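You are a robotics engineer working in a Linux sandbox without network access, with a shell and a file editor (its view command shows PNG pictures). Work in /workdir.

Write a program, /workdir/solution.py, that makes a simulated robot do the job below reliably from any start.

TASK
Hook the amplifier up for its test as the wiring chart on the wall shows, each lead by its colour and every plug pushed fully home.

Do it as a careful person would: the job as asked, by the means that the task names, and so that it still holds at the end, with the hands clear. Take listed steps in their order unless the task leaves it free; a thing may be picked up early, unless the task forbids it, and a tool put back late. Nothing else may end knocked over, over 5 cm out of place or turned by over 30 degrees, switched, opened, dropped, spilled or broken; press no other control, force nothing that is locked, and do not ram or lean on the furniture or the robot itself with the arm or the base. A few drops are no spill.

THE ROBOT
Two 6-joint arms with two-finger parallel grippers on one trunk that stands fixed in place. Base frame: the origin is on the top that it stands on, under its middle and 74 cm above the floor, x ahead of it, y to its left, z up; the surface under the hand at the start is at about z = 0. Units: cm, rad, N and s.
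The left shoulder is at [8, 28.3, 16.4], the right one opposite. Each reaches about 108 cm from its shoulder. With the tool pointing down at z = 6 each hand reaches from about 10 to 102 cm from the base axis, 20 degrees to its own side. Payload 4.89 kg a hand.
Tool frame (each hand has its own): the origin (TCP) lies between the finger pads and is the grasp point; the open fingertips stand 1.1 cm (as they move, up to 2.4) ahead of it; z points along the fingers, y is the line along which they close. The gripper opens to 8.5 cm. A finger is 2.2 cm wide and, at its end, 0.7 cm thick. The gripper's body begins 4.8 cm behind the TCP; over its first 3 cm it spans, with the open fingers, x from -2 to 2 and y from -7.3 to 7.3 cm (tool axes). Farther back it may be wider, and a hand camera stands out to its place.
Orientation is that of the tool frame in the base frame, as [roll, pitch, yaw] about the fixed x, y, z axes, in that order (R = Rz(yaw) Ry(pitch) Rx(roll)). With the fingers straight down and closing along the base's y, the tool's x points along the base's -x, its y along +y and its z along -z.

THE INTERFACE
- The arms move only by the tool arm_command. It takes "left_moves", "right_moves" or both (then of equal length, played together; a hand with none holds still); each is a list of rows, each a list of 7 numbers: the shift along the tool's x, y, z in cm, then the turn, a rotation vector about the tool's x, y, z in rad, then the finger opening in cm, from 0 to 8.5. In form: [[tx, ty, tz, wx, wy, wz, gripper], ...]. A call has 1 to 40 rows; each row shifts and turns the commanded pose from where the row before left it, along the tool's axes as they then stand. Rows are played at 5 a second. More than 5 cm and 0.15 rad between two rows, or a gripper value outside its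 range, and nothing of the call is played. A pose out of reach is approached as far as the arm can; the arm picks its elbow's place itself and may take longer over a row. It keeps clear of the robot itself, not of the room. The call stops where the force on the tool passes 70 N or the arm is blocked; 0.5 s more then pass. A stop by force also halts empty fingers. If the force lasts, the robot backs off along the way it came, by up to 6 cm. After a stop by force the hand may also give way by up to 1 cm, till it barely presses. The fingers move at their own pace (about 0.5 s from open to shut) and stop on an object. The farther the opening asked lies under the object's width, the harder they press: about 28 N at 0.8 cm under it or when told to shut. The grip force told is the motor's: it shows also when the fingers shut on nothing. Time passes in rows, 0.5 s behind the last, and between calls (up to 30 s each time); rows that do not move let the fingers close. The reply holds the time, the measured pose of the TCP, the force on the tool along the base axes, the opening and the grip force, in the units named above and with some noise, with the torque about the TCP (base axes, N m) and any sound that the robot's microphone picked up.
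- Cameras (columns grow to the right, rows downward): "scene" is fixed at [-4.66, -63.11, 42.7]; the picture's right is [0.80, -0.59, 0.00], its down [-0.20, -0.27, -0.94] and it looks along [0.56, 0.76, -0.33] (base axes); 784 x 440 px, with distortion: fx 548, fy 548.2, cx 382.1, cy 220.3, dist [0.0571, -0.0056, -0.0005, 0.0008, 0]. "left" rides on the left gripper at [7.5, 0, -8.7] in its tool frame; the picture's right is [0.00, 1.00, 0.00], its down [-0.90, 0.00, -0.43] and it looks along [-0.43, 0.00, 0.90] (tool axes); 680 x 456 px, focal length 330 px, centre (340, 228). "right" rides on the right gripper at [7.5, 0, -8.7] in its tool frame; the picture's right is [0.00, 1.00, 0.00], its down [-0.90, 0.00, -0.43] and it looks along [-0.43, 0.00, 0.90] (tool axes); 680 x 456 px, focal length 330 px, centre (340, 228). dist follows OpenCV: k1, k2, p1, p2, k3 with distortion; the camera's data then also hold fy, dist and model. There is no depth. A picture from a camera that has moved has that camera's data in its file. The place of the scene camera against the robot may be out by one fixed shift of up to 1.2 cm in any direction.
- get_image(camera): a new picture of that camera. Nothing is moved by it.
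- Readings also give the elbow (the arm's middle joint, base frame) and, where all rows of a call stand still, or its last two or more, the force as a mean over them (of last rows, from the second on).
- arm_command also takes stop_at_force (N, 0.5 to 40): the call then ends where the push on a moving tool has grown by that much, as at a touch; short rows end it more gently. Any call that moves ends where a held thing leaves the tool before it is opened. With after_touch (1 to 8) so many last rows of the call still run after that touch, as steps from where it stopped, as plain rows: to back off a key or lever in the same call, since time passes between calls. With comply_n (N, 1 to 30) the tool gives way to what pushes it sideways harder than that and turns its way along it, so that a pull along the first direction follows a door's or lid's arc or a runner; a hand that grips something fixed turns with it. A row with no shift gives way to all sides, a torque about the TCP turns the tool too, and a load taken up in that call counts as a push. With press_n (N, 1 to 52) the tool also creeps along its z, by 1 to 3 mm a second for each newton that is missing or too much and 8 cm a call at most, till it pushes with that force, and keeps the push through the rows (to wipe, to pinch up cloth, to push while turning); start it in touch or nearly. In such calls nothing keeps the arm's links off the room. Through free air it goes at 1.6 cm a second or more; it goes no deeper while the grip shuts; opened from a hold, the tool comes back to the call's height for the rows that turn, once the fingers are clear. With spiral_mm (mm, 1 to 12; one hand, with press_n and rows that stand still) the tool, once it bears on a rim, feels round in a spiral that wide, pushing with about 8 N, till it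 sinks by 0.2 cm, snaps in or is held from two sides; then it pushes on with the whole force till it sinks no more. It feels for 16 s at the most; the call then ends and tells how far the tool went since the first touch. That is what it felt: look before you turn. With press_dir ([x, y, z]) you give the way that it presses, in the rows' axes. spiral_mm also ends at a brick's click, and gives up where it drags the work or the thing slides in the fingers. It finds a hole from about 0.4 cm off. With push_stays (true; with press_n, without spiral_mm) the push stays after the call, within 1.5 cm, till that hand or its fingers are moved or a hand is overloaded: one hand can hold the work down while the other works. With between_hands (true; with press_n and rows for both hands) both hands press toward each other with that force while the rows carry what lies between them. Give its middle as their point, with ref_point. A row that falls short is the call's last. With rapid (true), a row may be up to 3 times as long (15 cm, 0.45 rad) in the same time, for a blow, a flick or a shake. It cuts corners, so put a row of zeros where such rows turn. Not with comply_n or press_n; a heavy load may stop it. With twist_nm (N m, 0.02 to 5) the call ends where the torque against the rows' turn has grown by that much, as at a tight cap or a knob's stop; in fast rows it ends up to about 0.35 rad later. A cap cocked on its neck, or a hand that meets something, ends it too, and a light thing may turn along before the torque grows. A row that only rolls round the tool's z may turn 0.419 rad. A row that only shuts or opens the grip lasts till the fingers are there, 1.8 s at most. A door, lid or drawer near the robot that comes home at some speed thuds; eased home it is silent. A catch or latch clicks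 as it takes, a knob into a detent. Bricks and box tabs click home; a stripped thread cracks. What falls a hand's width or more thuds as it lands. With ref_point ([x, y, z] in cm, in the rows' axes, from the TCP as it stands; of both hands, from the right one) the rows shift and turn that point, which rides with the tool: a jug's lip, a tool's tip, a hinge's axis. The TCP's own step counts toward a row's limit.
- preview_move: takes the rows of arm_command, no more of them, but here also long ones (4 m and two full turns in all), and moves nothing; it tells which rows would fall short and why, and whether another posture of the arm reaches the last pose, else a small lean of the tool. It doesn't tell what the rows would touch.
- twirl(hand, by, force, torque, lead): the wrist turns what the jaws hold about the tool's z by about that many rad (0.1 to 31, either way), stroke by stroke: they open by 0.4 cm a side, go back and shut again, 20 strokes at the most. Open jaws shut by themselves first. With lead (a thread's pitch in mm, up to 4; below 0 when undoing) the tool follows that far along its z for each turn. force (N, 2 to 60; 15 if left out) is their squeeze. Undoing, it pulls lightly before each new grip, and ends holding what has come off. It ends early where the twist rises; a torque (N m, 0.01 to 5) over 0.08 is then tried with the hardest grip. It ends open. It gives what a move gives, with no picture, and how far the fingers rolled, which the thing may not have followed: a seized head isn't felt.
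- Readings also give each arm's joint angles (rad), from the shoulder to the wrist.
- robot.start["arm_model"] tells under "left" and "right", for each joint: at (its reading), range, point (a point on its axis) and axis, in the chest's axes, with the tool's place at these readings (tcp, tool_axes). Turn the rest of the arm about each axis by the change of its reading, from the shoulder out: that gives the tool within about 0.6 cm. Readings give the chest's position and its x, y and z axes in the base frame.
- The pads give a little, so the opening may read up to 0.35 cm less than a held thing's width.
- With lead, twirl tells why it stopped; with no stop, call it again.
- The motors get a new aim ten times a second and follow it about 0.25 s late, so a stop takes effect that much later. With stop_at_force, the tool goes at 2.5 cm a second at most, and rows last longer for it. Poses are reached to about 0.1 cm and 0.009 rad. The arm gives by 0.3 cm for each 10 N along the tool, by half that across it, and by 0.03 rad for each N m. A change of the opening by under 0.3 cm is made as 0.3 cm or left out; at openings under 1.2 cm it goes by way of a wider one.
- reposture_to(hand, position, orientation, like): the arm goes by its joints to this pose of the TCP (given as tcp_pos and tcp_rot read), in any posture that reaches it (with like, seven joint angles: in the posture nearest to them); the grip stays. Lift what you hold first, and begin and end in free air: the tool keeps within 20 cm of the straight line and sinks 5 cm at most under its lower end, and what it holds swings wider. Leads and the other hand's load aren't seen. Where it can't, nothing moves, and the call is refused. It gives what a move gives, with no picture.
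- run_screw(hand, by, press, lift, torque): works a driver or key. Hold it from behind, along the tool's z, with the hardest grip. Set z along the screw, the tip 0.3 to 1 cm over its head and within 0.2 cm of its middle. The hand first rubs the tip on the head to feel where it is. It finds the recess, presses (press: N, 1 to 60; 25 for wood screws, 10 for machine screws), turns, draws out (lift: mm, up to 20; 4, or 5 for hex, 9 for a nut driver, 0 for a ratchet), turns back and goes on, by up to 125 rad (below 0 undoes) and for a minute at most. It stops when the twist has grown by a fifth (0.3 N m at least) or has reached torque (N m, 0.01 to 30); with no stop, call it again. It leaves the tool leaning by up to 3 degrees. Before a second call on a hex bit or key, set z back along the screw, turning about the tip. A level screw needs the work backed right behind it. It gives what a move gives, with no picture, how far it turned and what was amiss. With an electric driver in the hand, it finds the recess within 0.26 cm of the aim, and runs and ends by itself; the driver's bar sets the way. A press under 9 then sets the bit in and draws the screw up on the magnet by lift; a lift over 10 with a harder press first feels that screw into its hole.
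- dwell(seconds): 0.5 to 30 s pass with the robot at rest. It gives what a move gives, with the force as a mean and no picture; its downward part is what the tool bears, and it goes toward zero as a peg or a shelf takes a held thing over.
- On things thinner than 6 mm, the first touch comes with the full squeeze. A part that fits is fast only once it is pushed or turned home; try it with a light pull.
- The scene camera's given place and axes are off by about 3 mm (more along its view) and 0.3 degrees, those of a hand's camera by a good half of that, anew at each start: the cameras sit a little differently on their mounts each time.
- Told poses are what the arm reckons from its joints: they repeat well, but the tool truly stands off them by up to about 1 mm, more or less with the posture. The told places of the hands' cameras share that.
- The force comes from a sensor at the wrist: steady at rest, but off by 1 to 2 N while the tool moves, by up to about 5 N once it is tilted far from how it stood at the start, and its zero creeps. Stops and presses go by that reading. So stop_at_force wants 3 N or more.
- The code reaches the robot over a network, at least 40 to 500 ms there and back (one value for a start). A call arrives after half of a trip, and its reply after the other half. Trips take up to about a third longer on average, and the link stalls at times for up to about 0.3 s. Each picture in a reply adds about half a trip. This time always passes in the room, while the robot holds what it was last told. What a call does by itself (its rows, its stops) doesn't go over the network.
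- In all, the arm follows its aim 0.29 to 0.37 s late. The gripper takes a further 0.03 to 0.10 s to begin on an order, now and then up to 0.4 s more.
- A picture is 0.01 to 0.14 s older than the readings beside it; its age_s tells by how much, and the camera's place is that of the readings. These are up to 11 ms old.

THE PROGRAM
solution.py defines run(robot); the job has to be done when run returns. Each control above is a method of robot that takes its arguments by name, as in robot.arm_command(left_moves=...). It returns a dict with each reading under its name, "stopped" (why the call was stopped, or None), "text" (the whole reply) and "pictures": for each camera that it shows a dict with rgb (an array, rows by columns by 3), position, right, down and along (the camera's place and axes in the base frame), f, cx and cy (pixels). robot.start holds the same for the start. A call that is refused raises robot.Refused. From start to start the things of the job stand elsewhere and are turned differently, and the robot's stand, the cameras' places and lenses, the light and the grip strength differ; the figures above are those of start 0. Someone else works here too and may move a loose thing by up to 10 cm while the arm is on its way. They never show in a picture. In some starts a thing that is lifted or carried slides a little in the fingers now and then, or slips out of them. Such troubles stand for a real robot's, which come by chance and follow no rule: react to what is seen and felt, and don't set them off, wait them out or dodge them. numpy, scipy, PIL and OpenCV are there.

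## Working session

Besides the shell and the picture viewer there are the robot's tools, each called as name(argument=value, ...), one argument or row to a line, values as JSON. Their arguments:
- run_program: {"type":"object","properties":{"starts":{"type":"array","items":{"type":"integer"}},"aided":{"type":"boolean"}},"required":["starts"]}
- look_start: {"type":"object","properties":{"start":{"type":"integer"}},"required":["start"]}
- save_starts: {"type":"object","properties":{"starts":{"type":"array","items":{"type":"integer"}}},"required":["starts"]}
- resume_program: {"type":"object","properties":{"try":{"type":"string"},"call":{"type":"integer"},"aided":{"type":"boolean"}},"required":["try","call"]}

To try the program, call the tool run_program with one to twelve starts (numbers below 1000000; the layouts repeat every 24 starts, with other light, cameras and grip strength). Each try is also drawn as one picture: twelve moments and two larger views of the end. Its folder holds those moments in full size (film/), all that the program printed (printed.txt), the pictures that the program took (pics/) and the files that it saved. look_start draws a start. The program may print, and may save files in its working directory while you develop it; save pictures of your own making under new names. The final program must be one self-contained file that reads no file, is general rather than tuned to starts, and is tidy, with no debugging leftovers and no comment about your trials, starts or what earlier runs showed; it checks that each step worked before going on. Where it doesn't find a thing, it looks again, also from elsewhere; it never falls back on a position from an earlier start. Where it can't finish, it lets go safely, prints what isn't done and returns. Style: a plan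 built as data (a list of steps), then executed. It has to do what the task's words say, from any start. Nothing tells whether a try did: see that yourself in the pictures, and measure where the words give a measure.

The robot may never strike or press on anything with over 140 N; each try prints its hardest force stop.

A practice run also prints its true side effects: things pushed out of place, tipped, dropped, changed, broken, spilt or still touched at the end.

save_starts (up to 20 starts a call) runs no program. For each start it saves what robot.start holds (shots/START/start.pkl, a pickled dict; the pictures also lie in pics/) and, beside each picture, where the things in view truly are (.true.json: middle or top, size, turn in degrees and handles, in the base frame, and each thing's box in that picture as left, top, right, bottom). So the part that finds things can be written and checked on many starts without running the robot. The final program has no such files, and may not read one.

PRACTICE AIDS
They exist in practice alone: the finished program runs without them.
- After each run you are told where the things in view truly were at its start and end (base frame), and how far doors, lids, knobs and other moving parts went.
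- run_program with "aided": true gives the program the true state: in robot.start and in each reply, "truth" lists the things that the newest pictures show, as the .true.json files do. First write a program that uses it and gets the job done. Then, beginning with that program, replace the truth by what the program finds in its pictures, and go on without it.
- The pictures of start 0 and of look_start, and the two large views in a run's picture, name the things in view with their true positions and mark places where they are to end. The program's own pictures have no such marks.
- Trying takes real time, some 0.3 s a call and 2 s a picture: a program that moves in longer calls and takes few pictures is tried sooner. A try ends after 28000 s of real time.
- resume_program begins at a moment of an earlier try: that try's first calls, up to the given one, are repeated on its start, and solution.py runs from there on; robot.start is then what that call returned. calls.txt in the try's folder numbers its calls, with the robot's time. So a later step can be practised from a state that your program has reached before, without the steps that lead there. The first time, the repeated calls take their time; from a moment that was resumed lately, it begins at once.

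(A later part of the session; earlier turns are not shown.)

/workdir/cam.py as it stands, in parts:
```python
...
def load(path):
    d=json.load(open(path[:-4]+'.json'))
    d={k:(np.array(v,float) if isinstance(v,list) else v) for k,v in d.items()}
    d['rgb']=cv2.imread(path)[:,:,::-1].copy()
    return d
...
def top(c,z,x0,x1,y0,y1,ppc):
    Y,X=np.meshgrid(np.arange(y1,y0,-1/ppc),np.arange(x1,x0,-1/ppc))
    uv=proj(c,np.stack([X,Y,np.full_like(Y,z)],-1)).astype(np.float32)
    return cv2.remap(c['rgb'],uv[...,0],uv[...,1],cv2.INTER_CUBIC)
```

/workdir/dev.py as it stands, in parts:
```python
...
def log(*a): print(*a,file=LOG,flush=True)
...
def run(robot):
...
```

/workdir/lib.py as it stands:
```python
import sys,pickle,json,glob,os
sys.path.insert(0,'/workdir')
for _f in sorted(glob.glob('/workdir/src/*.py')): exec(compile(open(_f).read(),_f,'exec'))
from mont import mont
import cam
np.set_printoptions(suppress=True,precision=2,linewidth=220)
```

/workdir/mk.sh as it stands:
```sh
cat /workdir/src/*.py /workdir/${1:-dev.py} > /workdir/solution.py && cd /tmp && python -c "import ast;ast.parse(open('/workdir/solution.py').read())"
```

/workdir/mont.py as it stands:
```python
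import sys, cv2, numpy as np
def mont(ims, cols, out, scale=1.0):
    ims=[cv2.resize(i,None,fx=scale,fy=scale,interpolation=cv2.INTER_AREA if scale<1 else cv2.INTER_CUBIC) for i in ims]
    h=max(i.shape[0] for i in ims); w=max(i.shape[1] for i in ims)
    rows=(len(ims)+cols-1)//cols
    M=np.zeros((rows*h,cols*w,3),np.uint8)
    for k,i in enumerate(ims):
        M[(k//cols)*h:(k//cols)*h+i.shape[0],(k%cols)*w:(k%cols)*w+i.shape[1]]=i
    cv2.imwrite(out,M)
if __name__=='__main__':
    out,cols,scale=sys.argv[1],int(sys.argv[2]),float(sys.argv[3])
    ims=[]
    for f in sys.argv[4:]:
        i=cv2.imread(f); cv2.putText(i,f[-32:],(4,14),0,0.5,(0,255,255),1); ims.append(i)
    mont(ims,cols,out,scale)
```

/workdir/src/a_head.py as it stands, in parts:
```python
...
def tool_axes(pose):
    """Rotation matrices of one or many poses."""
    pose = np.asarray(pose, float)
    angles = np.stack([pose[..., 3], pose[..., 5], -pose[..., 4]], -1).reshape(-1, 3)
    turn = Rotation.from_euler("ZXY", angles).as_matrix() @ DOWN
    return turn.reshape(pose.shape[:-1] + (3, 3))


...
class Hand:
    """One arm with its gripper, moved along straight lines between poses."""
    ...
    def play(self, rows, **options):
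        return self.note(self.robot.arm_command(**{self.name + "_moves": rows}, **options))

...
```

```bash
cd /workdir; grep -v '] pic' runs/009_start0/log.txt | cut -c1-230 | sed -n '1,2p;12,75p'
```

```text
  [1] t=5 (3) n=0  [44.6  34.11 27.85] F [-0.2, -0.4, -0.1] o 8.53 
  [4] t=7 (1) n=7  [43.81 38.82 22.1 ] F [0.1, 0.7, 0.6] o 8.53 
loose blue(33.7,28.2,-1;0.82) blue(33.8,33.0,-1;0.78) green(41.7,-2.9,8;0.84) green(42.3,-7.6,8;0.79) black(43.2,24.0,1;0.77) black(43.2,19.3,2;0.76) red(39.2,10.8,24;0.81) red(41.2,6.4,24;0.80) yellow(32.8,-18.2,-155;0.48)
  [31] t=30 (1) n=7  [ 38.03 -13.39  24.49] F [-0.5, -0.2, 0.3] o 8.53 
loose green(41.7,-2.9,8;0.86) green(42.4,-7.6,8;0.83) red(41.2,6.4,25;0.80) red(39.1,10.7,25;0.75) yellow(37.7,-21.5,18;0.82) yellow(36.2,-17.1,18;0.81)
  [34] t=33 (2) n=13  [38.06 35.92 24.39] F [-0.8, 0.1, 0.3] o 8.53 
loose blue(33.7,33.1,-1;0.86) blue(33.7,28.3,-1;0.85) white(39.3,47.9,37;0.83) white(42.2,44.1,36;0.81)
  [37] t=35 (1) n=3  [44.19 35.81 14.6 ] F [0.1, -0.4, 0.4] o 8.53 
loose blue(33.6,28.3,-1;0.84) black(43.1,24.0,-1;0.73) white(39.3,47.9,37;0.84) white(42.1,44.0,37;0.83)
  [40] t=37 (1) n=5  [44.38 19.57 14.53] F [0.2, 0.2, 0.4] o 8.53 
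loose black(43.1,24.1,1;0.82) black(43.2,19.3,1;0.81) red(39.1,10.8,25;0.80) red(41.1,6.4,25;0.75)
rank 2.6:8gre-3 3.6:9bla19 3.8:7yel-17 4.0:8gre-8 4.1:10yel-22 5.3:2red11 5.6:6bla24 5.6:9bla24
== connect 8 SPK R green(41.7,-2.9,8;0.86) after call 41
  [43] t=45 (1) n=6  [46.02 -1.37 14.52] F [-0.5, 0.1, 0.0] o 8.53 
loose green(42.3,-7.6,8;0.88) green(41.7,-2.8,8;0.87) red(41.2,6.4,25;0.83) red(39.2,10.8,25;0.78)
take green(41.7,-2.8,8;0.87) cost 1.4 clutter 0.22 ang [ 8.42 14.61  0.  ] front [-1.84  0.    2.53] leave [44.98  3.36  5.94  0.    0.26  0.  ]
  [47] t=47 (1) n=4  [39.29 -3.1   9.07] F [-0.6, 0.9, -0.1] o 2.57 
  [48] t=50 (2) n=13 {'stop_at_force': 8} [39.23 -3.12  2.77] F [-0.4, 0.5, 0.4] o 2.57 
  [49] t=52 (1) n=1  [39.23 -3.11  2.77] F [-0.5, 0.7, 0.5] o 1.49  left_mean force: [-0.33, 0.62, 0.51]
  [50] t=55 (7) n=4 {'stop_at_force': 10.0} [39.21 -3.08  9.17] F [-0.4, 1.0, 0.1] o 1.49 
  [52] t=58 (7) n=2 {'stop_at_force': 10.0} [41.46  3.35  9.05] F [-0.6, 0.7, 0.0] o 1.49 
  [53] t=60 (4) n=4 {'stop_at_force': 10.0} [41.51  3.35  5.97] F [-0.7, 0.8, -0.2] o 1.49 
  [54] t=68 (16) n=5 {'press_n': 20, 'spiral_mm': 6} [45.28  3.43  6.09] F [-0.4, 0.8, 0.0] o 1.49 stopped in row 5 (left hand): it sank and bears again, or is held from two sides; the comm left_mean force: [-6.43, 1.97, 0.92] the
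home: depth -0.09 off [ 0.3   0.07  0.15  0.   -0.1   0.02]
  [55] t=69 (1) n=1  [45.28  3.43  6.08] F [-0.1, 0.5, 0.1] o 2.57  left_mean force: [-0.41, 0.44, 0.03]
  [56] t=70 (1) n=2  [45.28  3.41  9.12] F [-0.1, 0.3, -0.3] o 2.57 
  [58] t=71 (1) n=5  [38.09 12.13 24.51] F [0.0, -0.1, -0.2] o 2.57 
loose blue(33.7,28.2,-1;0.83) blue(33.8,33.1,0;0.78) green(42.6,-8.0,-21;0.81) black(43.1,24.1,1;0.76) black(43.1,19.3,1;0.76) red(39.1,10.8,24;0.81) red(41.2,6.5,24;0.77) yellow(33.0,-18.0,-155;0.48)
  [61] t=74 (1) n=7  [ 38.22 -13.46  24.48] F [0.2, 0.4, 0.2] o 2.57 
loose green(42.6,-8.1,-21;0.86) red(39.1,10.7,25;0.76) red(41.3,6.5,26;0.52) yellow(37.6,-21.6,18;0.82) yellow(36.1,-17.1,18;0.81)
  [64] t=78 (2) n=13  [37.92 35.89 24.54] F [0.0, -0.6, 0.5] o 2.57 
loose blue(33.7,33.1,-1;0.86) blue(33.6,28.3,-1;0.85) white(39.3,47.9,37;0.83) white(42.2,44.0,36;0.81)
  [67] t=80 (1) n=3  [44.17 35.74 14.6 ] F [0.0, 0.1, 0.7] o 2.57 
loose blue(33.6,28.3,-1;0.85) black(43.1,24.0,0;0.72) white(39.2,47.9,37;0.85) white(42.1,44.1,37;0.83)
  [70] t=82 (1) n=5  [44.4  19.63 14.6 ] F [0.0, 0.1, 0.2] o 2.57 
loose black(43.1,24.1,1;0.83) black(43.1,19.3,1;0.82) red(39.1,10.8,25;0.79) red(41.0,6.5,25;0.73)
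rank 1.1:9bla19 3.1:9bla24 3.8:7yel-17 4.1:10yel-22 5.3:2red11 5.6:6bla24 5.8:7yel-22 6.1:10yel-17
== connect 9 12 V OUT black(43.1,19.3,1;0.82) after call 71
  [73] t=88 (1) n=1  [47.69 19.28 14.61] F [-0.4, -0.1, -0.1] o 2.57 
loose black(43.1,24.1,1;0.83) black(43.1,19.3,1;0.79) red(39.1,10.8,25;0.76) red(41.1,6.4,24;0.75)
take black(43.1,19.3,1;0.79) cost 0.1 clutter 0.00 ang [1.43 9.74 0.  ] front [-1.87  0.    2.45] leave [45.13 -4.06  6.06  0.    0.17  0.  ]
  [77] t=90 (1) n=3  [40.82 19.25  9.13] F [-0.3, 1.1, 0.3] o 2.27 
  [78] t=93 (2) n=13 {'stop_at_force': 8} [40.93 19.25  2.63] F [-0.4, 0.8, 0.4] o 2.27 
  [79] t=94 (1) n=1  [40.93 19.25  2.63] F [-0.5, 0.8, 0.8] o 1.19  left_mean force: [-0.54, 0.79, 0.79]
  [80] t=98 (6) n=4 {'stop_at_force': 10.0} [40.88 19.26  9.1 ] F [0.2, 0.6, -0.2] o 1.19 
  [82] t=108 (21) n=6 {'stop_at_force': 10.0} [43.61 -4.12  9.03] F [-0.4, 1.0, 0.1] o 1.19 
  [83] t=110 (4) n=3 {'stop_at_force': 10.0} [43.69 -4.01  6.1 ] F [0.2, 1.2, 0.3] o 1.19 
  [84] t=114 (9) n=5 {'press_n': 20, 'spiral_mm': 6} [45.39 -3.96  6.07] F [-1.3, 0.4, -0.7] o 1.19 stopped in row 5 (left hand): it sank and bears again, or is held from two sides; the comm left_mean force: [-7.01, 1.68, 0.94] th
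home: depth -0.14 off [ 0.26  0.1   0.01  0.   -0.05  0.02]
  [85] t=115 (1) n=1  [45.4  -3.94  6.07] F [-0.3, 1.0, 0.0] o 2.27  left_mean force: [-0.4, 0.78, 0.19]
  [86] t=116 (1) n=2  [45.38 -3.93  9.06] F [0.1, 0.7, 0.0] o 2.27 
  [88] t=118 (1) n=5  [ 38.11 -13.44  24.64] F [0.2, 0.2, 0.4] o 2.27 
loose green(42.6,-8.0,-21;0.86) red(39.1,10.8,25;0.76) red(41.4,6.6,25;0.56) yellow(37.7,-21.5,18;0.82) yellow(36.2,-17.0,18;0.81)
  [91] t=121 (1) n=7  [38.08 12.04 24.51] F [-0.7, 0.4, -0.1] o 2.27 
loose blue(33.7,28.3,0;0.81) blue(33.7,33.1,0;0.78) green(42.6,-7.9,-21;0.81) black(42.0,22.9,61;0.65) red(39.1,10.9,25;0.81) red(41.2,6.5,23;0.78) yellow(32.8,-18.1,-155;0.50)
  [94] t=123 (1) n=6  [37.8  35.9  24.67] F [-0.1, 0.2, 0.2] o 2.27 
loose blue(33.7,33.0,-1;0.86) blue(33.7,28.3,-1;0.84) black(41.9,22.7,61;0.70) white(39.3,47.8,37;0.83) white(42.2,44.0,36;0.81)
rank 1.9:6bla23 4.1:10yel-22 4.2:5red6 4.5:7yel-18 5.2:2red11 5.8:7yel-22 6.1:5red11 6.3:11gre-8
== connect 6 DC IN black(41.9,22.7,61;0.70) after call 95
  [97] t=130 (1) n=5  [47.2  21.32 14.57] F [-0.1, 0.3, 0.8] o 2.27 
loose black(42.0,22.7,62;0.76) white(42.0,44.0,37;0.78) red(39.1,10.8,25;0.77) red(41.1,6.4,24;0.71)
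take black(42.0,22.7,62;0.76) cost 0.6 clutter 0.00 ang [62.15  9.74  0.  ] front [-2.27  0.    2.52] leave [44.74 12.96  6.06  0.    0.17  0.  ]
  [101] t=134 (2) n=11  [40.81 20.44  9.03] F [0.4, 0.6, 0.4] o 2.27 
  [102] t=137 (2) n=13 {'stop_at_force': 8} [40.7  20.34  2.73] F [0.3, 0.5, 0.7] o 2.27 
  [103] t=138 (2) n=1  [40.7  20.33  2.74] F [0.1, 0.5, 1.0] o 1.16  left_mean force: [0.25, 0.31, 1.09]
  [104] t=141 (6) n=4 {'stop_at_force': 10.0} [40.69 20.41  9.12] F [0.1, 0.2, 0.1] o 1.16 
```

View /workdir/runs/009_start0/film.png

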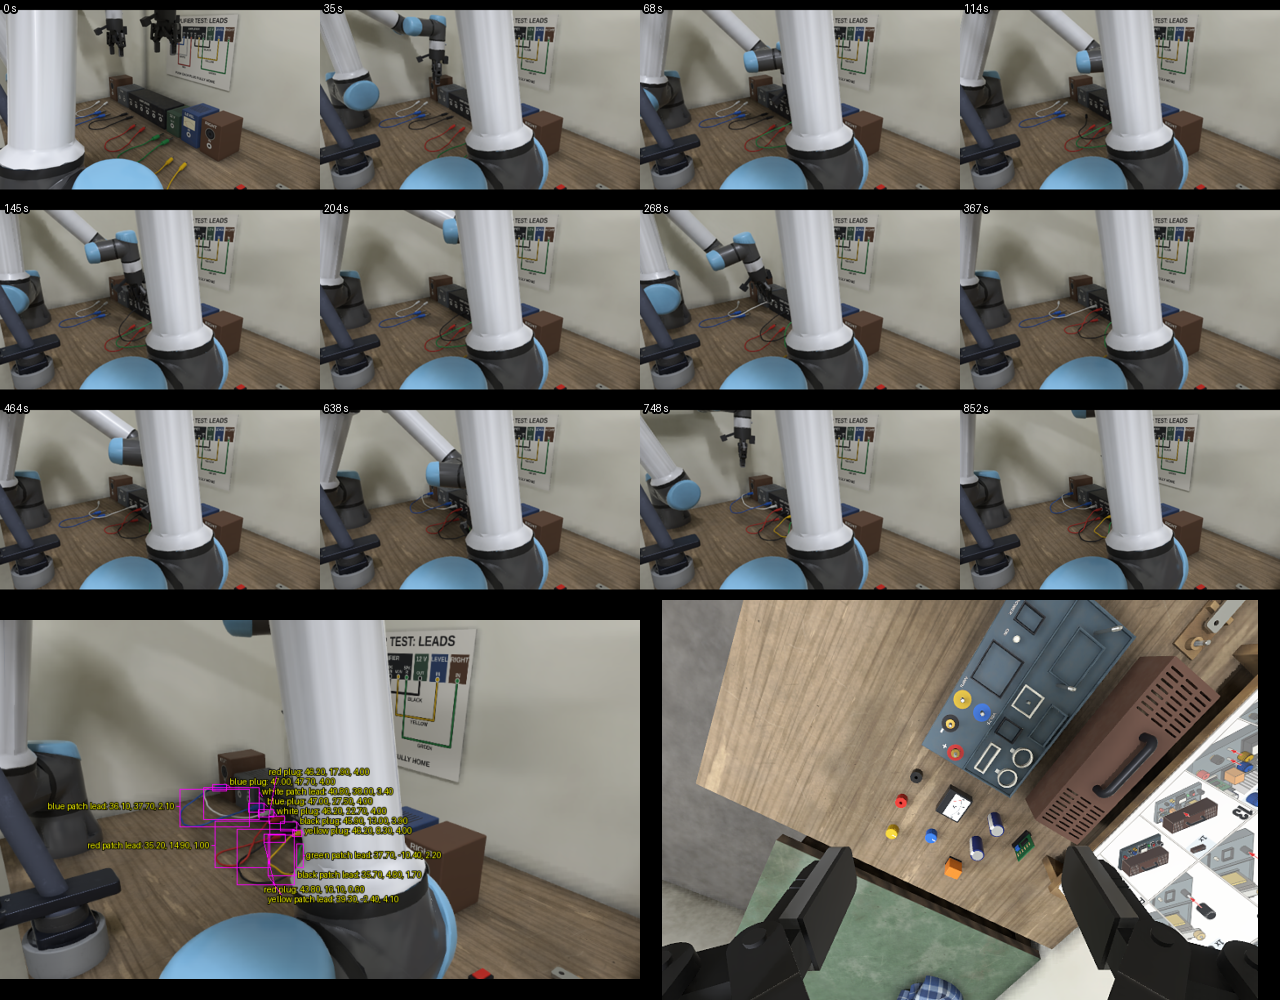

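```bash
cd /workdir; cat > ev.sh <<'E'
# key events of a run
grep -E '^(==|!!|take|home|rank|note)|stopped in|preview|heard' runs/$1/log.txt | grep -v 'it sank and bears again.*heard: snap' | sed -E 's/stopped in row ([0-9]+) \(left hand\)/ST\1/; s/the force on the tool changed by as much as was asked.*/force/; s/left_mean force/mf/; s/the left tool went since the first touch/went/; s/ front .*//' | grep -v '^rank' | cut -c1-${2:-200}
E
sh ev.sh 009_start0 | sed -n '10,200p'; ls runs/009_start0/pics | tail -6
```

```text
home: depth -0.29 off [ 0.7   0.07  0.09 -0.   -0.17  0.03]
== connect 10 LEVEL IN yellow(37.7,-21.5,18;0.82) after call 112
take yellow(37.7,-21.6,18;0.84) cost 0.1 clutter 0.00 ang [18.27  9.74  0.  ]
home: depth -0.07 off [ 0.2   0.1   0.01 -0.01 -0.06  0.01]
== connect 11 RIGHT IN green(42.6,-8.0,-22;0.86) after call 130
take green(42.7,-8.0,-22;0.88) cost 1.0 clutter 0.13 ang [-21.85  14.61   0.  ]
  [143] t=227 (10) n=5 {'press_n': 20, 'spiral_mm': 6} [ 44.49 -22.46   5.93] F [5.7, 1.0, -1.3] o 1.49 ST5: it sank and bears again, or is held from two sides; the comm mf: [-5.33, 2.45, 0.4] went: [
home: depth -0.36 off [ 0.79  0.    0.15 -0.01 -0.2   0.06]
== connect 4 IN L white(42.0,44.0,37;0.78) after call 146
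take white(42.1,44.0,37;0.83) cost 1.4 clutter 0.04 ang [48.18 19.48  0.  ]
home: depth -0.00 off [ 0.38  0.1   0.05  0.   -0.16  0.  ]
== connect 7 MON yellow(43.5,-12.6,-12;0.68) after call 167
== connect 5 IN R red(41.2,6.4,25;0.79) after call 173
take red(41.2,6.4,25;0.84) cost 0.2 clutter 0.00 ang [24.72  9.74  0.  ]
home: depth -0.14 off [ 0.34  0.12  0.04 -0.   -0.09  0.01]
== connect 7 MON yellow(43.5,-12.6,-11;0.67) after call 191
== connect 7 MON yellow(40.5,-12.0,167;0.54) after call 197
== connect 7 MON yellow(40.5,-12.0,167;0.54) after call 203
== connect 7 MON yellow(40.6,-12.1,167;0.55) after call 209
== connect 7 MON yellow(40.5,-12.0,167;0.53) after call 215
== connect 7 MON yellow(40.5,-12.0,167;0.56) after call 221
== connect 7 MON yellow(40.5,-12.0,167;0.56) after call 227
take yellow(40.1,-11.6,159;0.46) cost 6.7 clutter 0.64 ang [-155.3   -19.48    4.3 ]
  [236] t=386 (6) n=4 {'stop_at_force': 10.0} [ 41.4  -12.75   4.73] F [-2.4, -0.2, -3.1] o 1.19 ST3: force
  [238] t=392 (19) n=25 {'stop_at_force': 10.0} [ 37.94 -22.08   8.15] F [2.4, 2.5, -1.6] o 1.19 ST22: force
  [243] t=402 (8) n=7 {'stop_at_force': 10.0} [ 41.22 -12.73   5.58] F [-3.4, 2.5, 4.4] o 1.19 ST6: force
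!! connect the arm was held up on its way
== connect 7 MON yellow(38.6,-7.6,61;0.80) after call 248
take yellow(38.6,-7.5,61;0.82) cost 0.2 clutter 0.01 ang [61.43  9.74  0.  ]
  [261] t=441 (12) n=5 {'press_n': 20, 'spiral_mm': 6} [44.37  8.21  6.43] F [-1.6, 0.9, -1.0] o 1.16 ST5: it sank and bears again, or is held from two sides; the comm mf: [-7.72, 1.49, 0.61] went: [0
  [262] t=453 (18) n=5 {'press_n': 28, 'spiral_mm': 9} [44.59  8.25  6.42] F [-0.7, 1.7, 0.0] o 1.16 ST5: it sank and bears again, or is held from two sides; the comm mf: [-9.9, 1.31, -0.07] went: [0.
!! push_home the plug did not go in
!! connect the plug did not go in
== connect 0 LEFT IN blue(33.7,33.1,0;0.79) after call 272
take blue(33.8,33.0,-1;0.88) cost 3.5 clutter 0.38 ang [-0.72  4.87  8.59]
home: depth -0.08 off [ 0.33  0.06  0.07  0.   -0.11  0.02]
== connect 3 SPK L blue(33.6,27.6,-66;0.83) after call 320
take blue(33.6,27.6,-66;0.87) cost 3.1 clutter 0.49 ang [-66.27   9.74  -4.3 ]
home: depth -0.11 off [ 0.31  0.1   0.03 -0.   -0.09  0.01]
== connect 2 TONE R red(43.4,14.8,-11;0.70) after call 368
take red(43.3,14.8,-12;0.80) cost 0.7 clutter 0.01 ang [-0.54  9.74  0.  ]
  [375] t=601 (4) n=13 {'stop_at_force': 8} [41.13 15.18  5.02] F [-2.0, 1.2, 0.0] o 2.83 ST11: force
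!! take something is in the fingers' way
!! connect something is in the fingers' way
== connect 7 MON yellow(39.0,-7.1,52;0.82) after call 409
take yellow(39.1,-7.0,48;0.82) cost 0.2 clutter 0.00 ang [48.    9.74  0.  ]
!! take the fingers did not shut on the plug alone
!! connect the fingers did not shut on the plug alone
== connect 2 TONE R red(44.2,15.3,-9;0.79) after call 452
take red(44.3,15.3,-11;0.78) cost 2.2 clutter 0.06 ang [ 0.89 24.35  0.  ]
  [459] t=675 (5) n=13 {'stop_at_force': 8} [41.54 15.57  4.85] F [-2.0, 1.8, 3.4] o 2.81 ST11: force
!! take something is in the fingers' way
!! connect something is in the fingers' way
== connect 7 MON yellow(41.1,-5.4,46;0.82) after call 493
take yellow(41.2,-5.4,44;0.82) cost 0.1 clutter 0.00 ang [44.42  9.74  0.  ]
  [506] t=730 (15) n=5 {'press_n': 20, 'spiral_mm': 6} [44.45  8.26  6.26] F [-2.6, 1.1, -1.4] o 1.19 ST5: it sank and bears again, or is held from two sides; the comm mf: [-8.08, 1.5, 0.45] went: [0.
home: depth -0.28 off [ 0.71  0.09 -0.03 -0.   -0.19  0.02]
== connect 2 TONE R red(44.2,15.3,-10;0.78) after call 542
take red(44.3,15.3,-11;0.78) cost 2.1 clutter 0.05 ang [ 0.89 24.35  0.  ]
  [549] t=776 (6) n=13 {'stop_at_force': 8} [41.35 15.58  3.58] F [-3.2, 2.2, 0.7] o 2.75 ST13: force
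!! take something is in the fingers' way
!! connect something is in the fingers' way
== connect 2 TONE R red(45.1,15.8,-8;0.77) after call 583
take red(45.0,15.8,-8;0.79) cost 3.3 clutter 0.11 ang [-8.42 34.09  0.  ]
  [590] t=814 (3) n=13 {'stop_at_force': 8} [41.68 16.2   5.67] F [-1.2, 1.6, -0.2] o 2.27 ST9: force
!! take something is in the fingers' way
!! connect something is in the fingers' way
680_left.json
680_left.png
683_left.json
683_left.png
686_left.json
686_left.png
```

```bash
cd /workdir; cat > top.py <<'E'
# usage: top.py RUN call[,call..] [cols]   -> rectified top views of the pictures nearest before these calls
exec(open("/workdir/lib.py").read())
d=pickle.load(open(f'runs/{sys.argv[1]}/run.pkl','rb')); ims=[]
for c in sys.argv[2].split(','):
    n,pic,_=d['log'][int(c)] if int(c)<0 else [e for e in d['log'] if e[0]<=int(c)][-1]
    im=cv2.rotate(np.ascontiguousarray(pic['rgb'][:300,:,::-1]),cv2.ROTATE_180)
    im=np.clip(im*(110/np.median(im[150:])),0,255).astype(np.uint8)
    cv2.putText(im,f"{n} eye {pic['position'][0]:.0f},{pic['position'][1]:.0f},{pic['position'][2]:.0f}",(4,14),0,0.5,(0,255,255),1); ims.append(im)
mont(ims,int(sys.argv[3]) if len(sys.argv)>3 else 2,'v/t.png',float(sys.argv[4]) if len(sys.argv)>4 else 1.0)
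E
python top.py 009_start0 116,134,171,231,252,276,324,372,-3,-2,-1
```

```text
(no output)
```

View /workdir/v/t.png

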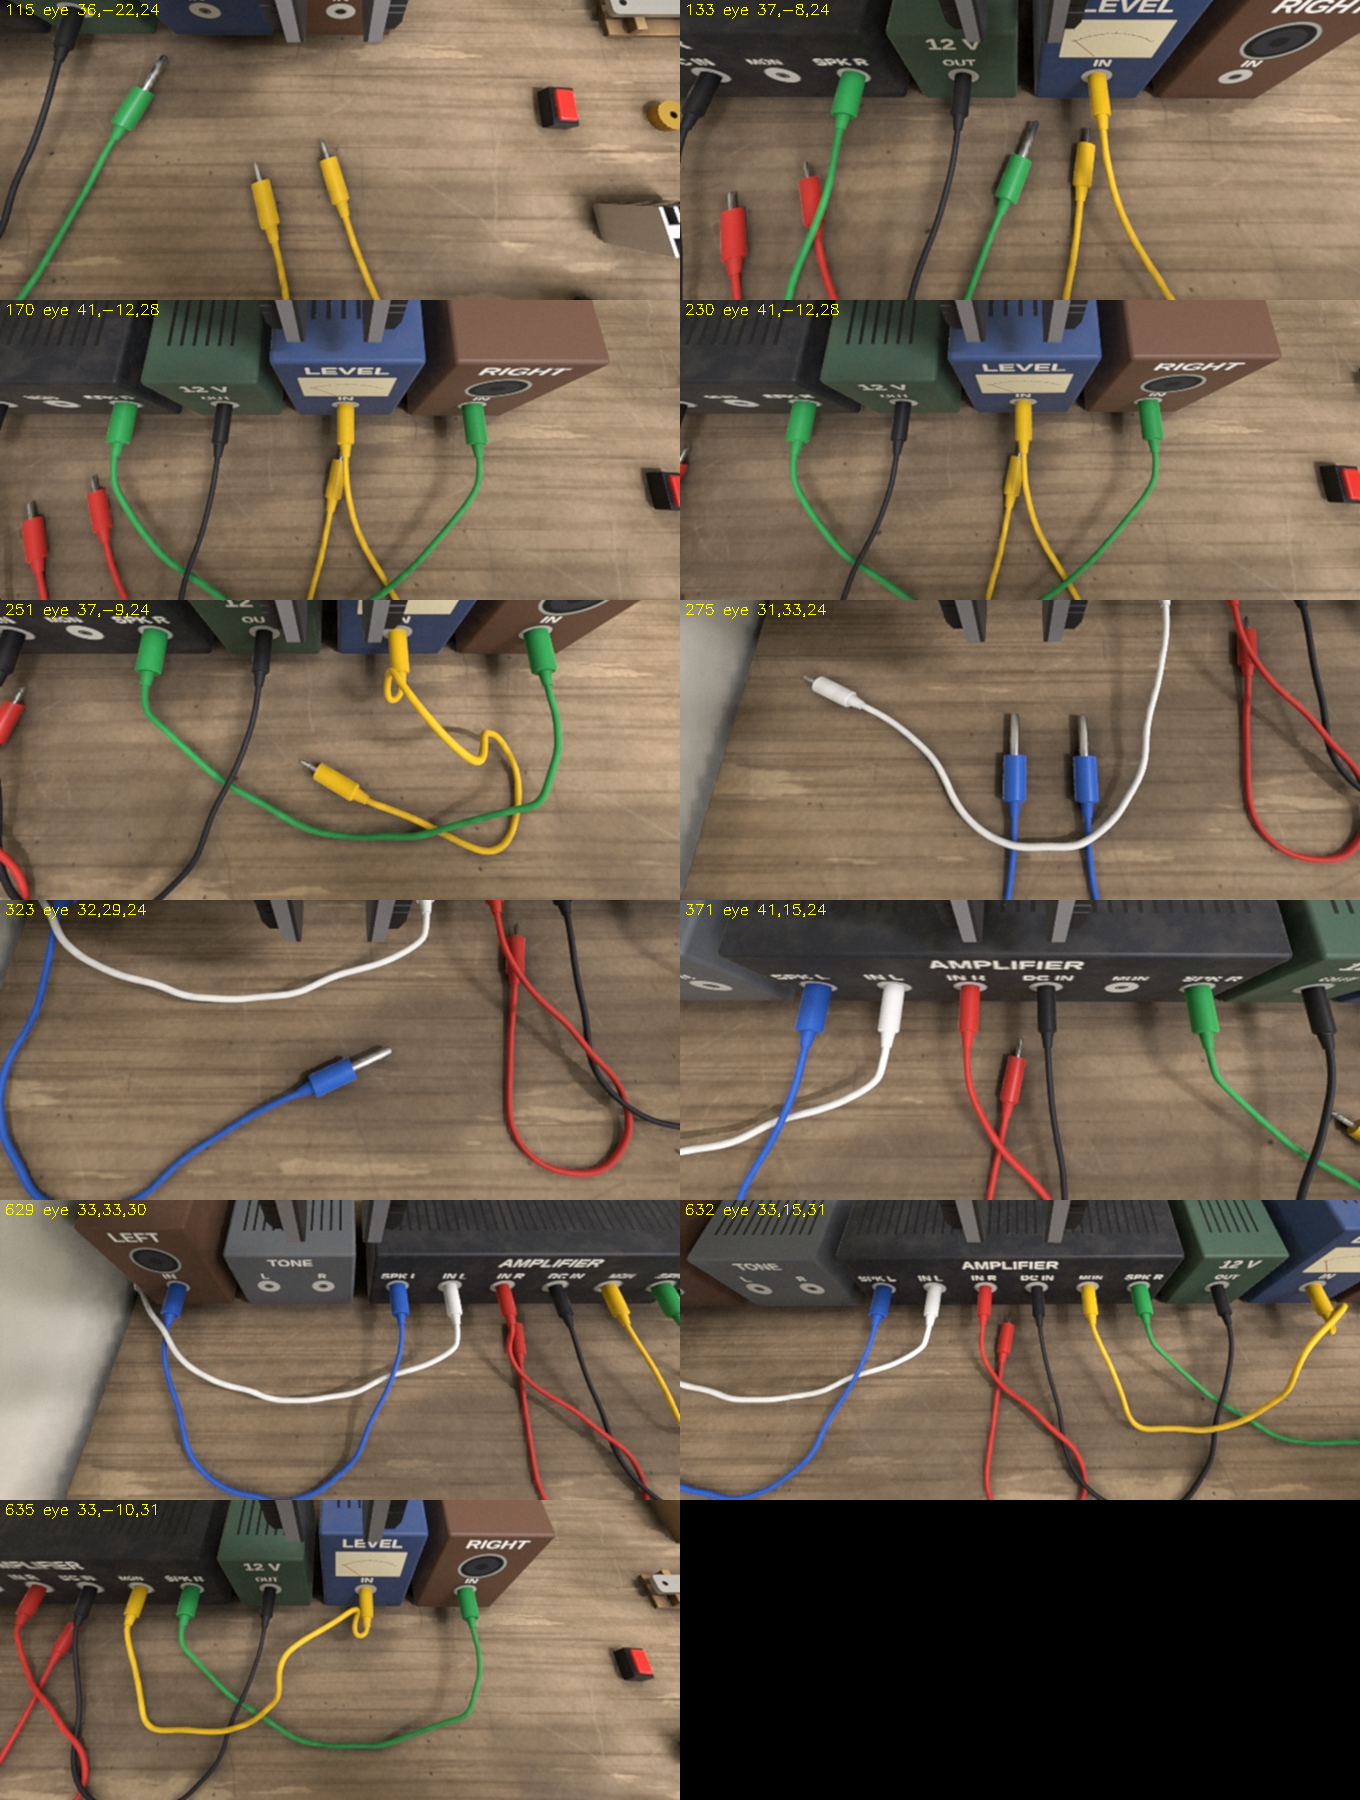

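```bash
cd /workdir; sh ev.sh 009_start7 170 | grep -v '^!! connect' | sed -E 's/it sank and bears again, or is held from two sides; the comm/sank/; s/\{.press_n.: /{/' | sed -n '1,62p'
```

```text
== connect 8 SPK R green(38.4,14.3,14;0.87) after call 41
take green(38.3,14.3,14;0.87) cost 1.4 clutter 0.20 ang [14.15 14.61  0.  ]
  [54] t=91 (17) n=5 {20, 'spiral_mm': 6} [44.65 18.52  6.17] F [-1.2, 0.4, -0.8] o 1.5 ST5: sank mf: [
  [55] t=98 (10) n=5 {28, 'spiral_mm': 9} [44.81 18.51  6.13] F [1.4, -0.4, -1.8] o 1.5 ST5: sank mf: [
!! push_home the plug did not go in
  [57] t=101 (2) n=2 {'stop_at_force': 10.0} [43.91 18.54  6.25] F [3.5, -1.7, -3.5] o 1.5 ST1: force
  [59] t=103 (2) n=3 {'stop_at_force': 10.0} [43.69 18.48  6.32] F [-5.1, -1.6, -0.1] o 1.5 ST1: force
== connect 3 SPK L blue(38.7,47.5,-29;0.84) after call 76
take blue(38.8,47.5,-29;0.87) cost 2.7 clutter 0.43 ang [-29.01  14.61   0.  ]
  [89] t=160 (16) n=5 {20, 'spiral_mm': 6} [44.32 42.45  6.11] F [-1.4, 0.9, -0.6] o 1.5 ST5: sank mf: 
home: depth -0.15 off [ 0.8   0.08  0.25 -0.   -0.28 -0.01]
== connect 2 TONE R red(40.4,28.5,14;0.64) after call 95
take red(40.4,28.5,14;0.83) cost 0.1 clutter 0.00 ang [14.15  9.74  0.  ]
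home: depth -0.13 off [ 0.34  0.05 -0.17  0.01 -0.1  -0.01]
== connect 11 RIGHT IN green(41.7,8.4,-24;0.72) after call 113
take green(41.8,8.6,-22;0.88) cost 1.1 clutter 0.15 ang [-21.85  14.61   0.  ]
  [126] t=261 (14) n=5 {20, 'spiral_mm': 6} [44.29 -7.3   6.01] F [-1.1, 0.7, -0.5] o 1.5 ST5: sank mf:
  [127] t=268 (10) n=5 {28, 'spiral_mm': 9} [44.36 -7.31  6.02] F [-1.3, 0.0, -0.5] o 1.5 ST5: sank mf:
!! push_home the plug did not go in
  [129] t=272 (2) n=2 {'stop_at_force': 10.0} [43.31 -7.27  6.21] F [-0.7, 0.5, 1.5] o 1.5 ST1: force
  [131] t=273 (2) n=5 {'stop_at_force': 10.0} [43.28 -7.2   6.18] F [0.1, -0.9, -0.4] o 1.5 ST1: force
== connect 9 12 V OUT black(40.9,34.7,-11;0.77) after call 154
take black(41.0,34.6,-12;0.82) cost 0.1 clutter 0.00 ang [-12.     9.74   0.  ]
  [167] t=342 (18) n=5 {20, 'spiral_mm': 6} [45.04 11.03  6.21] F [-0.2, 0.1, -1.0] o 1.19 ST5: sank mf
  [168] t=357 (22) n=5 {28, 'spiral_mm': 9} [45.55 11.03  6.24] F [-0.3, -0.9, -0.9] o 1.19 ST5: sank m
!! push_home the plug did not go in
  [173] t=375 (7) n=7 {'stop_at_force': 10.0} [38.82 35.13  3.18] F [0.3, 0.1, 0.5] o 1.19 ST7: force
== connect 7 MON yellow(31.1,4.3,-24;0.70) after call 178
take yellow(31.1,4.2,-24;0.72) cost 0.2 clutter 0.01 ang [-24.     9.74   0.  ]
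  [189] t=413 (26) n=6 {'stop_at_force': 10.0} [41.37 20.62  9.14] F [-0.7, -6.0, -2.0] o 1.19 ST6: force
== connect 10 LEVEL IN yellow(30.0,-0.4,-40;0.72) after call 202
take yellow(30.0,-0.4,-40;0.72) cost 0.1 clutter 0.00 ang [-39.58   9.74   0.  ]
home: depth -0.02 off [ 0.12  0.05  0.02 -0.   -0.04  0.01]
== connect 8 SPK R green(46.1,15.4,-6;0.49) after call 223
== connect 7 MON yellow(41.9,7.7,10;0.62) after call 226
take yellow(42.1,7.7,9;0.80) cost 0.2 clutter 0.00 ang [9.14 9.74 0.  ]
home: depth -0.04 off [ 0.2   0.    0.11  0.   -0.07  0.01]
== connect 11 RIGHT IN green(46.3,-9.6,-10;0.56) after call 241
== connect 11 RIGHT IN green(45.5,-7.0,-4;0.80) after call 244
take green(45.6,-7.3,-4;0.81) cost 1.2 clutter 0.18 ang [-4.3  14.61  0.  ]
  [253] t=555 (3) n=4 {'stop_at_force': 10.0} [43.12 -7.04  3.03] F [-1.3, 1.5, -2.1] o 1.6 ST1: force
  [255] t=557 (1) n=2 {'stop_at_force': 10.0} [43.12 -7.03  3.03] F [-0.2, 0.4, -1.3] o 1.6 ST1: force
  [259] t=564 (3) n=1 {'stop_at_force': 10.0} [42.29 -7.11  9.11] F [-0.9, 0.0, -0.5] o 1.84 ST1: force
== connect 8 SPK R green(47.2,15.5,-4;0.53) after call 276
== connect 8 SPK R green(45.5,18.8,-1;0.77) after call 282
take green(46.2,18.3,-1;0.80) cost 0.4 clutter 0.05 ang [-0.72 14.61  0.  ]
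!! take the fingers did not shut on the plug alone
== connect 4 IN L white(31.6,59.5,2;0.83) after call 292
take white(31.6,59.4,1;0.76) cost 0.7 clutter 0.07 ang [1.43 9.74 0.  ]
  [305] t=665 (24) n=5 {20, 'spiral_mm': 6} [44.96 37.78  6.14] F [0.9, 0.0, -1.5] o 1.19 ST5: sank mf:
  [306] t=672 (13) n=5 {28, 'spiral_mm': 9} [45.07 37.72  6.13] F [-0.4, -0.1, -1.4] o 1.19 ST5: sank m
!! push_home the plug did not go in
== connect 0 LEFT IN blue(44.4,54.3,23;0.83) after call 316
take blue(44.3,54.2,23;0.86) cost 2.7 clutter 0.42 ang [22.57 14.61  0.  ]
  [329] t=732 (16) n=5 {20, 'spiral_mm': 6} [44.15 62.52  6.04] F [-0.7, 0.6, -1.7] o 1.5 ST5: sank mf:
home: depth -0.09 off [ 0.49  0.08  0.04 -0.   -0.18  0.01]
== connect 4 IN L white(35.2,52.3,-18;0.83) after call 332
take white(35.1,52.3,-18;0.78) cost 0.7 clutter 0.09 ang [-17.73   9.74   0.  ]
home: depth -0.10 off [ 0.22  0.05  0.   -0.01 -0.05  0.01]
== connect 1 TONE L white(32.5,62.3,66;0.83) after call 353
take white(32.5,62.2,66;0.83) cost 0.4 clutter 0.05 ang [65.73  9.74  0.  ]
  [366] t=827 (14) n=5 {20, 'spiral_mm': 6} [44.99 54.29  6.13] F [1.0, 0.1, -1.2] o 1.19 ST5: sank mf:
```

```bash
cd /workdir; for r in 009_start0 009_start7; do grep -E 'press_n|^take|^home' runs/$r/log.txt | sed -E 's/stopped in row.*left_mean force/mf/; s/the left tool went since the first touch/went/; s/ cost.*leave/ /; s/\{.press_n.: /{/; s/, .spiral_mm.//; s/n=5//' | awk '/^take/{t=$0;next} {if(t)print t; t=""; print}' | cut -c1-190 | grep -v ^home| head -42; done
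```

```text
take green(41.7,-2.8,8;0.87)  [44.98  3.36  5.94  0.    0.26  0.  ]
  [54] t=68 (16)  {20: 6} [45.28  3.43  6.09] F [-0.4, 0.8, 0.0] o 1.49 mf: [-6.43, 1.97, 0.92] went: [2.11, 0.0, 0.13] heard: snap
take black(43.1,19.3,1;0.79)  [45.13 -4.06  6.06  0.    0.17  0.  ]
  [84] t=114 (9)  {20: 6} [45.39 -3.96  6.07] F [-1.3, 0.4, -0.7] o 1.19 mf: [-7.01, 1.68, 0.94] went: [0.72, -0.03, 0.0] heard: snap
take black(42.0,22.7,62;0.76)  [44.74 12.96  6.06  0.    0.17  0.  ]
  [108] t=154 (12)  {20: 6} [44.53 13.05  6.4 ] F [-1.1, 0.4, -0.1] o 1.16 mf: [-10.75, 1.05, 2.4] went: [0.68, 0.01, 0.28]
  [110] t=161 (12)  {28: 9} [45.44 13.03  6.15] F [-0.4, -0.3, 0.6] o 1.16 mf: [-13.1, 1.39, 2.42] went: [1.45, -0.03, 0.04] heard: snap
take yellow(37.7,-21.6,18;0.84)  [ 45.12 -13.06   6.06   0.     0.17   0.  ]
  [125] t=193 (9)  {20: 6} [ 45.32 -12.96   6.07] F [-0.7, 1.0, -0.6] o 1.19 mf: [-7.37, 1.87, 0.34] went: [1.1, 0.01, 0.05] heard: snap
take green(42.7,-8.0,-22;0.88)  [ 44.96 -22.46   5.94   0.     0.26   0.  ]
  [143] t=227 (10)  {20: 6} [ 44.49 -22.46   5.93] F [5.7, 1.0, -1.3] o 1.49 mf: [-5.33, 2.45, 0.4] went: [1.99, -0.01, 0.02]
  [144] t=237 (18)  {28: 9} [ 45.75 -22.46   6.09] F [-1.2, 0.5, -0.7] o 1.49 mf: [-11.03, 1.4, 0.62] went: [1.25, -0.02, 0.11] heard: snap
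take white(42.1,44.0,37;0.83)  [44.75 22.57  6.11  0.    0.34  0.  ]
  [159] t=276 (12)  {20: 6} [45.13 22.67  6.16] F [-0.7, 1.1, -0.1] o 1.16 mf: [-10.17, 1.8, 1.44] went: [1.37, 0.05, -0.01] heard: snap
take red(41.2,6.4,25;0.84)  [45.15 17.76  6.06  0.    0.17  0.  ]
  [186] t=321 (11)  {20: 6} [45.49 17.88  6.1 ] F [-1.9, 1.0, -0.4] o 1.19 mf: [-8.73, 1.57, 1.74] went: [1.53, 0.07, 0.06] heard: snap
take yellow(38.6,-7.5,61;0.82)  [45.14  8.15  6.06  0.    0.17  0.  ]
  [261] t=441 (12)  {20: 6} [44.37  8.21  6.43] F [-1.6, 0.9, -1.0] o 1.16 mf: [-7.72, 1.49, 0.61] went: [0.55, 0.09, 0.35]
  [262] t=453 (18)  {28: 9} [44.59  8.25  6.42] F [-0.7, 1.7, 0.0] o 1.16 mf: [-9.9, 1.31, -0.07] went: [0.19, 0.03, -0.03]
take blue(33.8,33.0,-1;0.88)  [44.95 46.57  5.88  0.    0.09  0.48]
  [285] t=506 (22)  {20: 6} [45.28 46.63  5.95] F [-1.0, 0.6, 1.4] o 1.49 mf: [-7.09, 0.08, 1.47] went: [2.05, -0.03, 0.07] heard: snap
take blue(33.6,27.6,-66;0.87)  [45.16 27.36  6.04  0.    0.17  0.  ]
  [333] t=565 (19)  {20: 6} [45.47 27.46  6.07] F [-1.9, 1.3, -0.6] o 1.49 mf: [-7.46, 1.97, 0.51] went: [2.01, 0.01, 0.02] heard: snap
take yellow(41.2,-5.4,44;0.82)  [45.14  8.15  6.06  0.    0.17  0.  ]
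  [506] t=730 (15)  {20: 6} [44.45  8.26  6.26] F [-2.6, 1.1, -1.4] o 1.19 mf: [-8.08, 1.5, 0.45] went: [0.66, 0.09, 0.26]
  [507] t=738 (14)  {28: 9} [45.85  8.24  6.03] F [-2.4, 1.0, 0.0] o 1.16 mf: [-15.4, 1.61, 1.59] went: [1.39, -0.02, -0.22] heard: snap
take green(38.3,14.3,14;0.87)  [45.   18.46  5.95  0.    0.26  0.  ]
  [54] t=91 (17)  {20: 6} [44.65 18.52  6.17] F [-1.2, 0.4, -0.8] o 1.5 mf: [-9.49, 0.15, 0.88] went: [1.57, 0.02, 0.22]
  [55] t=98 (10)  {28: 9} [44.81 18.51  6.13] F [1.4, -0.4, -1.8] o 1.5 mf: [-9.19, -0.03, 0.14] went: [0.14, 0.01, -0.04]
take blue(38.8,47.5,-29;0.87)  [44.99 42.44  5.95  0.    0.26  0.  ]
  [89] t=160 (16)  {20: 6} [44.32 42.45  6.11] F [-1.4, 0.9, -0.6] o 1.5 mf: [-7.26, 0.74, 0.4] went: [1.19, -0.01, 0.14]
  [90] t=170 (18)  {28: 9} [45.79 42.52  6.2 ] F [-0.5, -0.9, -0.6] o 1.5 mf: [-12.08, -0.46, 1.21] went: [1.47, 0.07, 0.08] heard: snap
take red(40.4,28.5,14;0.83)  [45.14 49.23  6.07  0.    0.17  0.  ]
  [108] t=215 (15)  {20: 6} [45.48 49.28  5.9 ] F [-0.7, -0.2, 0.0] o 1.19 mf: [-7.13, 0.08, 0.31] went: [1.6, 0.11, -0.2] heard: snap
take green(41.8,8.6,-22;0.88)  [45.02 -7.34  5.95  0.    0.26  0.  ]
  [126] t=261 (14)  {20: 6} [44.29 -7.3   6.01] F [-1.1, 0.7, -0.5] o 1.5 mf: [-8.17, 0.43, -0.21] went: [1.04, 0.0, 0.08]
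  [127] t=268 (10)  {28: 9} [44.36 -7.31  6.02] F [-1.3, 0.0, -0.5] o 1.5 mf: [-8.4, 0.54, -0.31] went: [0.05, -0.01, 0.0]
take black(41.0,34.6,-12;0.82)  [45.16 11.04  6.07  0.    0.17  0.  ]
  [167] t=342 (18)  {20: 6} [45.04 11.03  6.21] F [-0.2, 0.1, -1.0] o 1.19 mf: [-7.86, 1.15, 0.67] went: [0.49, -0.06, 0.11]
  [168] t=357 (22)  {28: 9} [45.55 11.03  6.24] F [-0.3, -0.9, -0.9] o 1.19 mf: [-10.84, 0.14, 0.47] went: [0.48, -0.01, 0.06]
take yellow(30.0,-0.4,-40;0.72)  [45.17  2.05  6.07  0.    0.17  0.  ]
  [215] t=474 (11)  {20: 6} [45.29  2.1   6.09] F [-2.0, -0.6, -0.7] o 1.19 mf: [-5.74, 0.02, -0.38] went: [1.01, -0.03, 0.04] heard: snap
take yellow(42.1,7.7,9;0.80)  [45.16 23.26  6.07  0.    0.17  0.  ]
  [239] t=526 (12)  {20: 6} [45.36 23.26  6.18] F [-0.8, 0.3, -0.1] o 1.16 mf: [-7.36, 0.53, 1.08] went: [1.05, 0.0, 0.1] heard: snap
take white(31.6,59.4,1;0.76)  [45.15 37.65  6.07  0.    0.17  0.  ]
  [305] t=665 (24)  {20: 6} [44.96 37.78  6.14] F [0.9, 0.0, -1.5] o 1.19 mf: [-7.04, 0.03, -1.35] went: [0.73, 0.09, 0.06]
  [306] t=672 (13)  {28: 9} [45.07 37.72  6.13] F [-0.4, -0.1, -1.4] o 1.19 mf: [-8.11, 0.49, -0.33] went: [0.09, -0.04, 0.0]
take blue(44.3,54.2,23;0.86)  [44.97 62.48  5.94  0.    0.26  0.06]
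  [329] t=732 (16)  {20: 6} [44.15 62.52  6.04] F [-0.7, 0.6, -1.7] o 1.5 mf: [-6.71, 0.47, -0.35] went: [1.02, -0.01, 0.06]
  [330] t=741 (16)  {28: 9} [45.46 62.56  5.98] F [1.7, 0.5, -2.0] o 1.5 mf: [-10.46, -0.01, -0.27] went: [1.3, 0.03, -0.08] heard: snap
take white(35.1,52.3,-18;0.78)  [45.15 37.65  6.07  0.    0.17  0.  ]
  [345] t=781 (17)  {20: 6} [45.37 37.7   6.07] F [-0.8, 0.8, -0.6] o 1.16 mf: [-5.46, 1.27, 0.44] went: [0.72, -0.01, 0.04] heard: snap
take white(32.5,62.2,66;0.83)  [45.13 54.21  6.07  0.    0.17  0.  ]
  [366] t=827 (14)  {20: 6} [44.99 54.29  6.13] F [1.0, 0.1, -1.2] o 1.19 mf: [-9.95, 0.36, 0.68] went: [1.0, 0.01, 0.08]
  [367] t=836 (15)  {28: 9} [45.67 54.23  6.08] F [-0.9, -0.1, -0.2] o 1.16 mf: [-10.64, -0.43, 0.51] went: [0.67, -0.05, -0.09] heard: snap
take black(44.1,35.6,24;0.79)  [45.35 28.05  6.11  0.    0.26  0.  ]
  [392] t=891 (13)  {20: 6} [45.43 28.12  6.13] F [0.0, 0.7, -0.5] o 1.19 mf: [-9.98, 0.65, 1.27] went: [0.71, 0.03, 0.09]
  [393] t=906 (21)  {28: 9} [45.8  28.02  6.26] F [-0.1, 0.1, -0.5] o 1.19 mf: [-9.85, 0.26, 0.85] went: [0.32, -0.07, 0.14]
take black(43.9,35.6,26;0.81)  [45.16 11.04  6.07  0.    0.17  0.  ]
  [424] t=981 (13)  {20: 6} [45.2  11.14  6.36] F [-0.9, 0.2, -1.0] o 1.19 mf: [-10.46, 0.21, 1.16] went: [0.72, 0.02, 0.22]
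  [425] t=988 (11)  {28: 9} [45.28 11.11  6.34] F [0.1, -0.2, -1.4] o 1.19 mf: [-7.89, 0.71, 0.71] went: [0.08, -0.02, 0.02]
take black(38.7,37.6,54;0.83)  [45.15 28.05  6.07  0.    0.17  0.  ]
  [456] t=1064 (10)  {20: 6} [45.02 28.08  6.27] F [-0.7, 0.1, -0.7] o 1.16 mf: [-9.32, 0.52, 1.07] went: [0.6, -0.01, 0.21]
  [457] t=1073 (14)  {28: 9} [45.72 28.1   6.1 ] F [-0.3, -0.5, -0.1] o 1.16 mf: [-10.12, -0.33, 1.33] went: [0.68, 0.01, -0.19] heard: snap
take black(43.7,35.6,30;0.82)  [45.16 11.04  6.07  0.    0.17  0.  ]
  [475] t=1116 (13)  {20: 6} [45.09 11.1   6.28] F [0.7, -1.0, -0.7] o 1.19 mf: [-9.8, 0.33, 1.61] went: [0.7, 0.0, 0.12]
  [476] t=1131 (23)  {28: 9} [45.57 11.09  6.26] F [0.9, 0.0, -0.6] o 1.19 mf: [-10.69, -0.02, 1.05] went: [0.47, 0.01, -0.03]
take black(43.5,35.4,32;0.82)  [45.16 11.04  6.07  0.    0.17  0.  ]
```

```bash
cd /workdir; cat > exp1.py <<'E'


def run(robot):
    np.set_printoptions(suppress=True,precision=2,linewidth=200)
    hand=Hand(robot,'left'); hand.grip=0.0
    p0=hand.pose.copy(); print(p0)
    def step(dx,tag=''):
        r=hand.play([list(tool_axes(p0)[0]*dx)+[0,0,0,hand.grip]]+[[0]*6+[hand.grip]]*2)
        print(tag,hand.pose[:3]-p0[:3],round(hand.pose[4]-p0[4],3),r['left_force'],r['left_opening'],r.get('heard',''))
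        return r
    step(0.4)
    for i in range(24):
        r=step(0.2)
        if r['left_force'][0]<-36 or hand.pose[0]-p0[0]>4.1: break
E
sh mk.sh exp1.py
```

```text
(no output)
```

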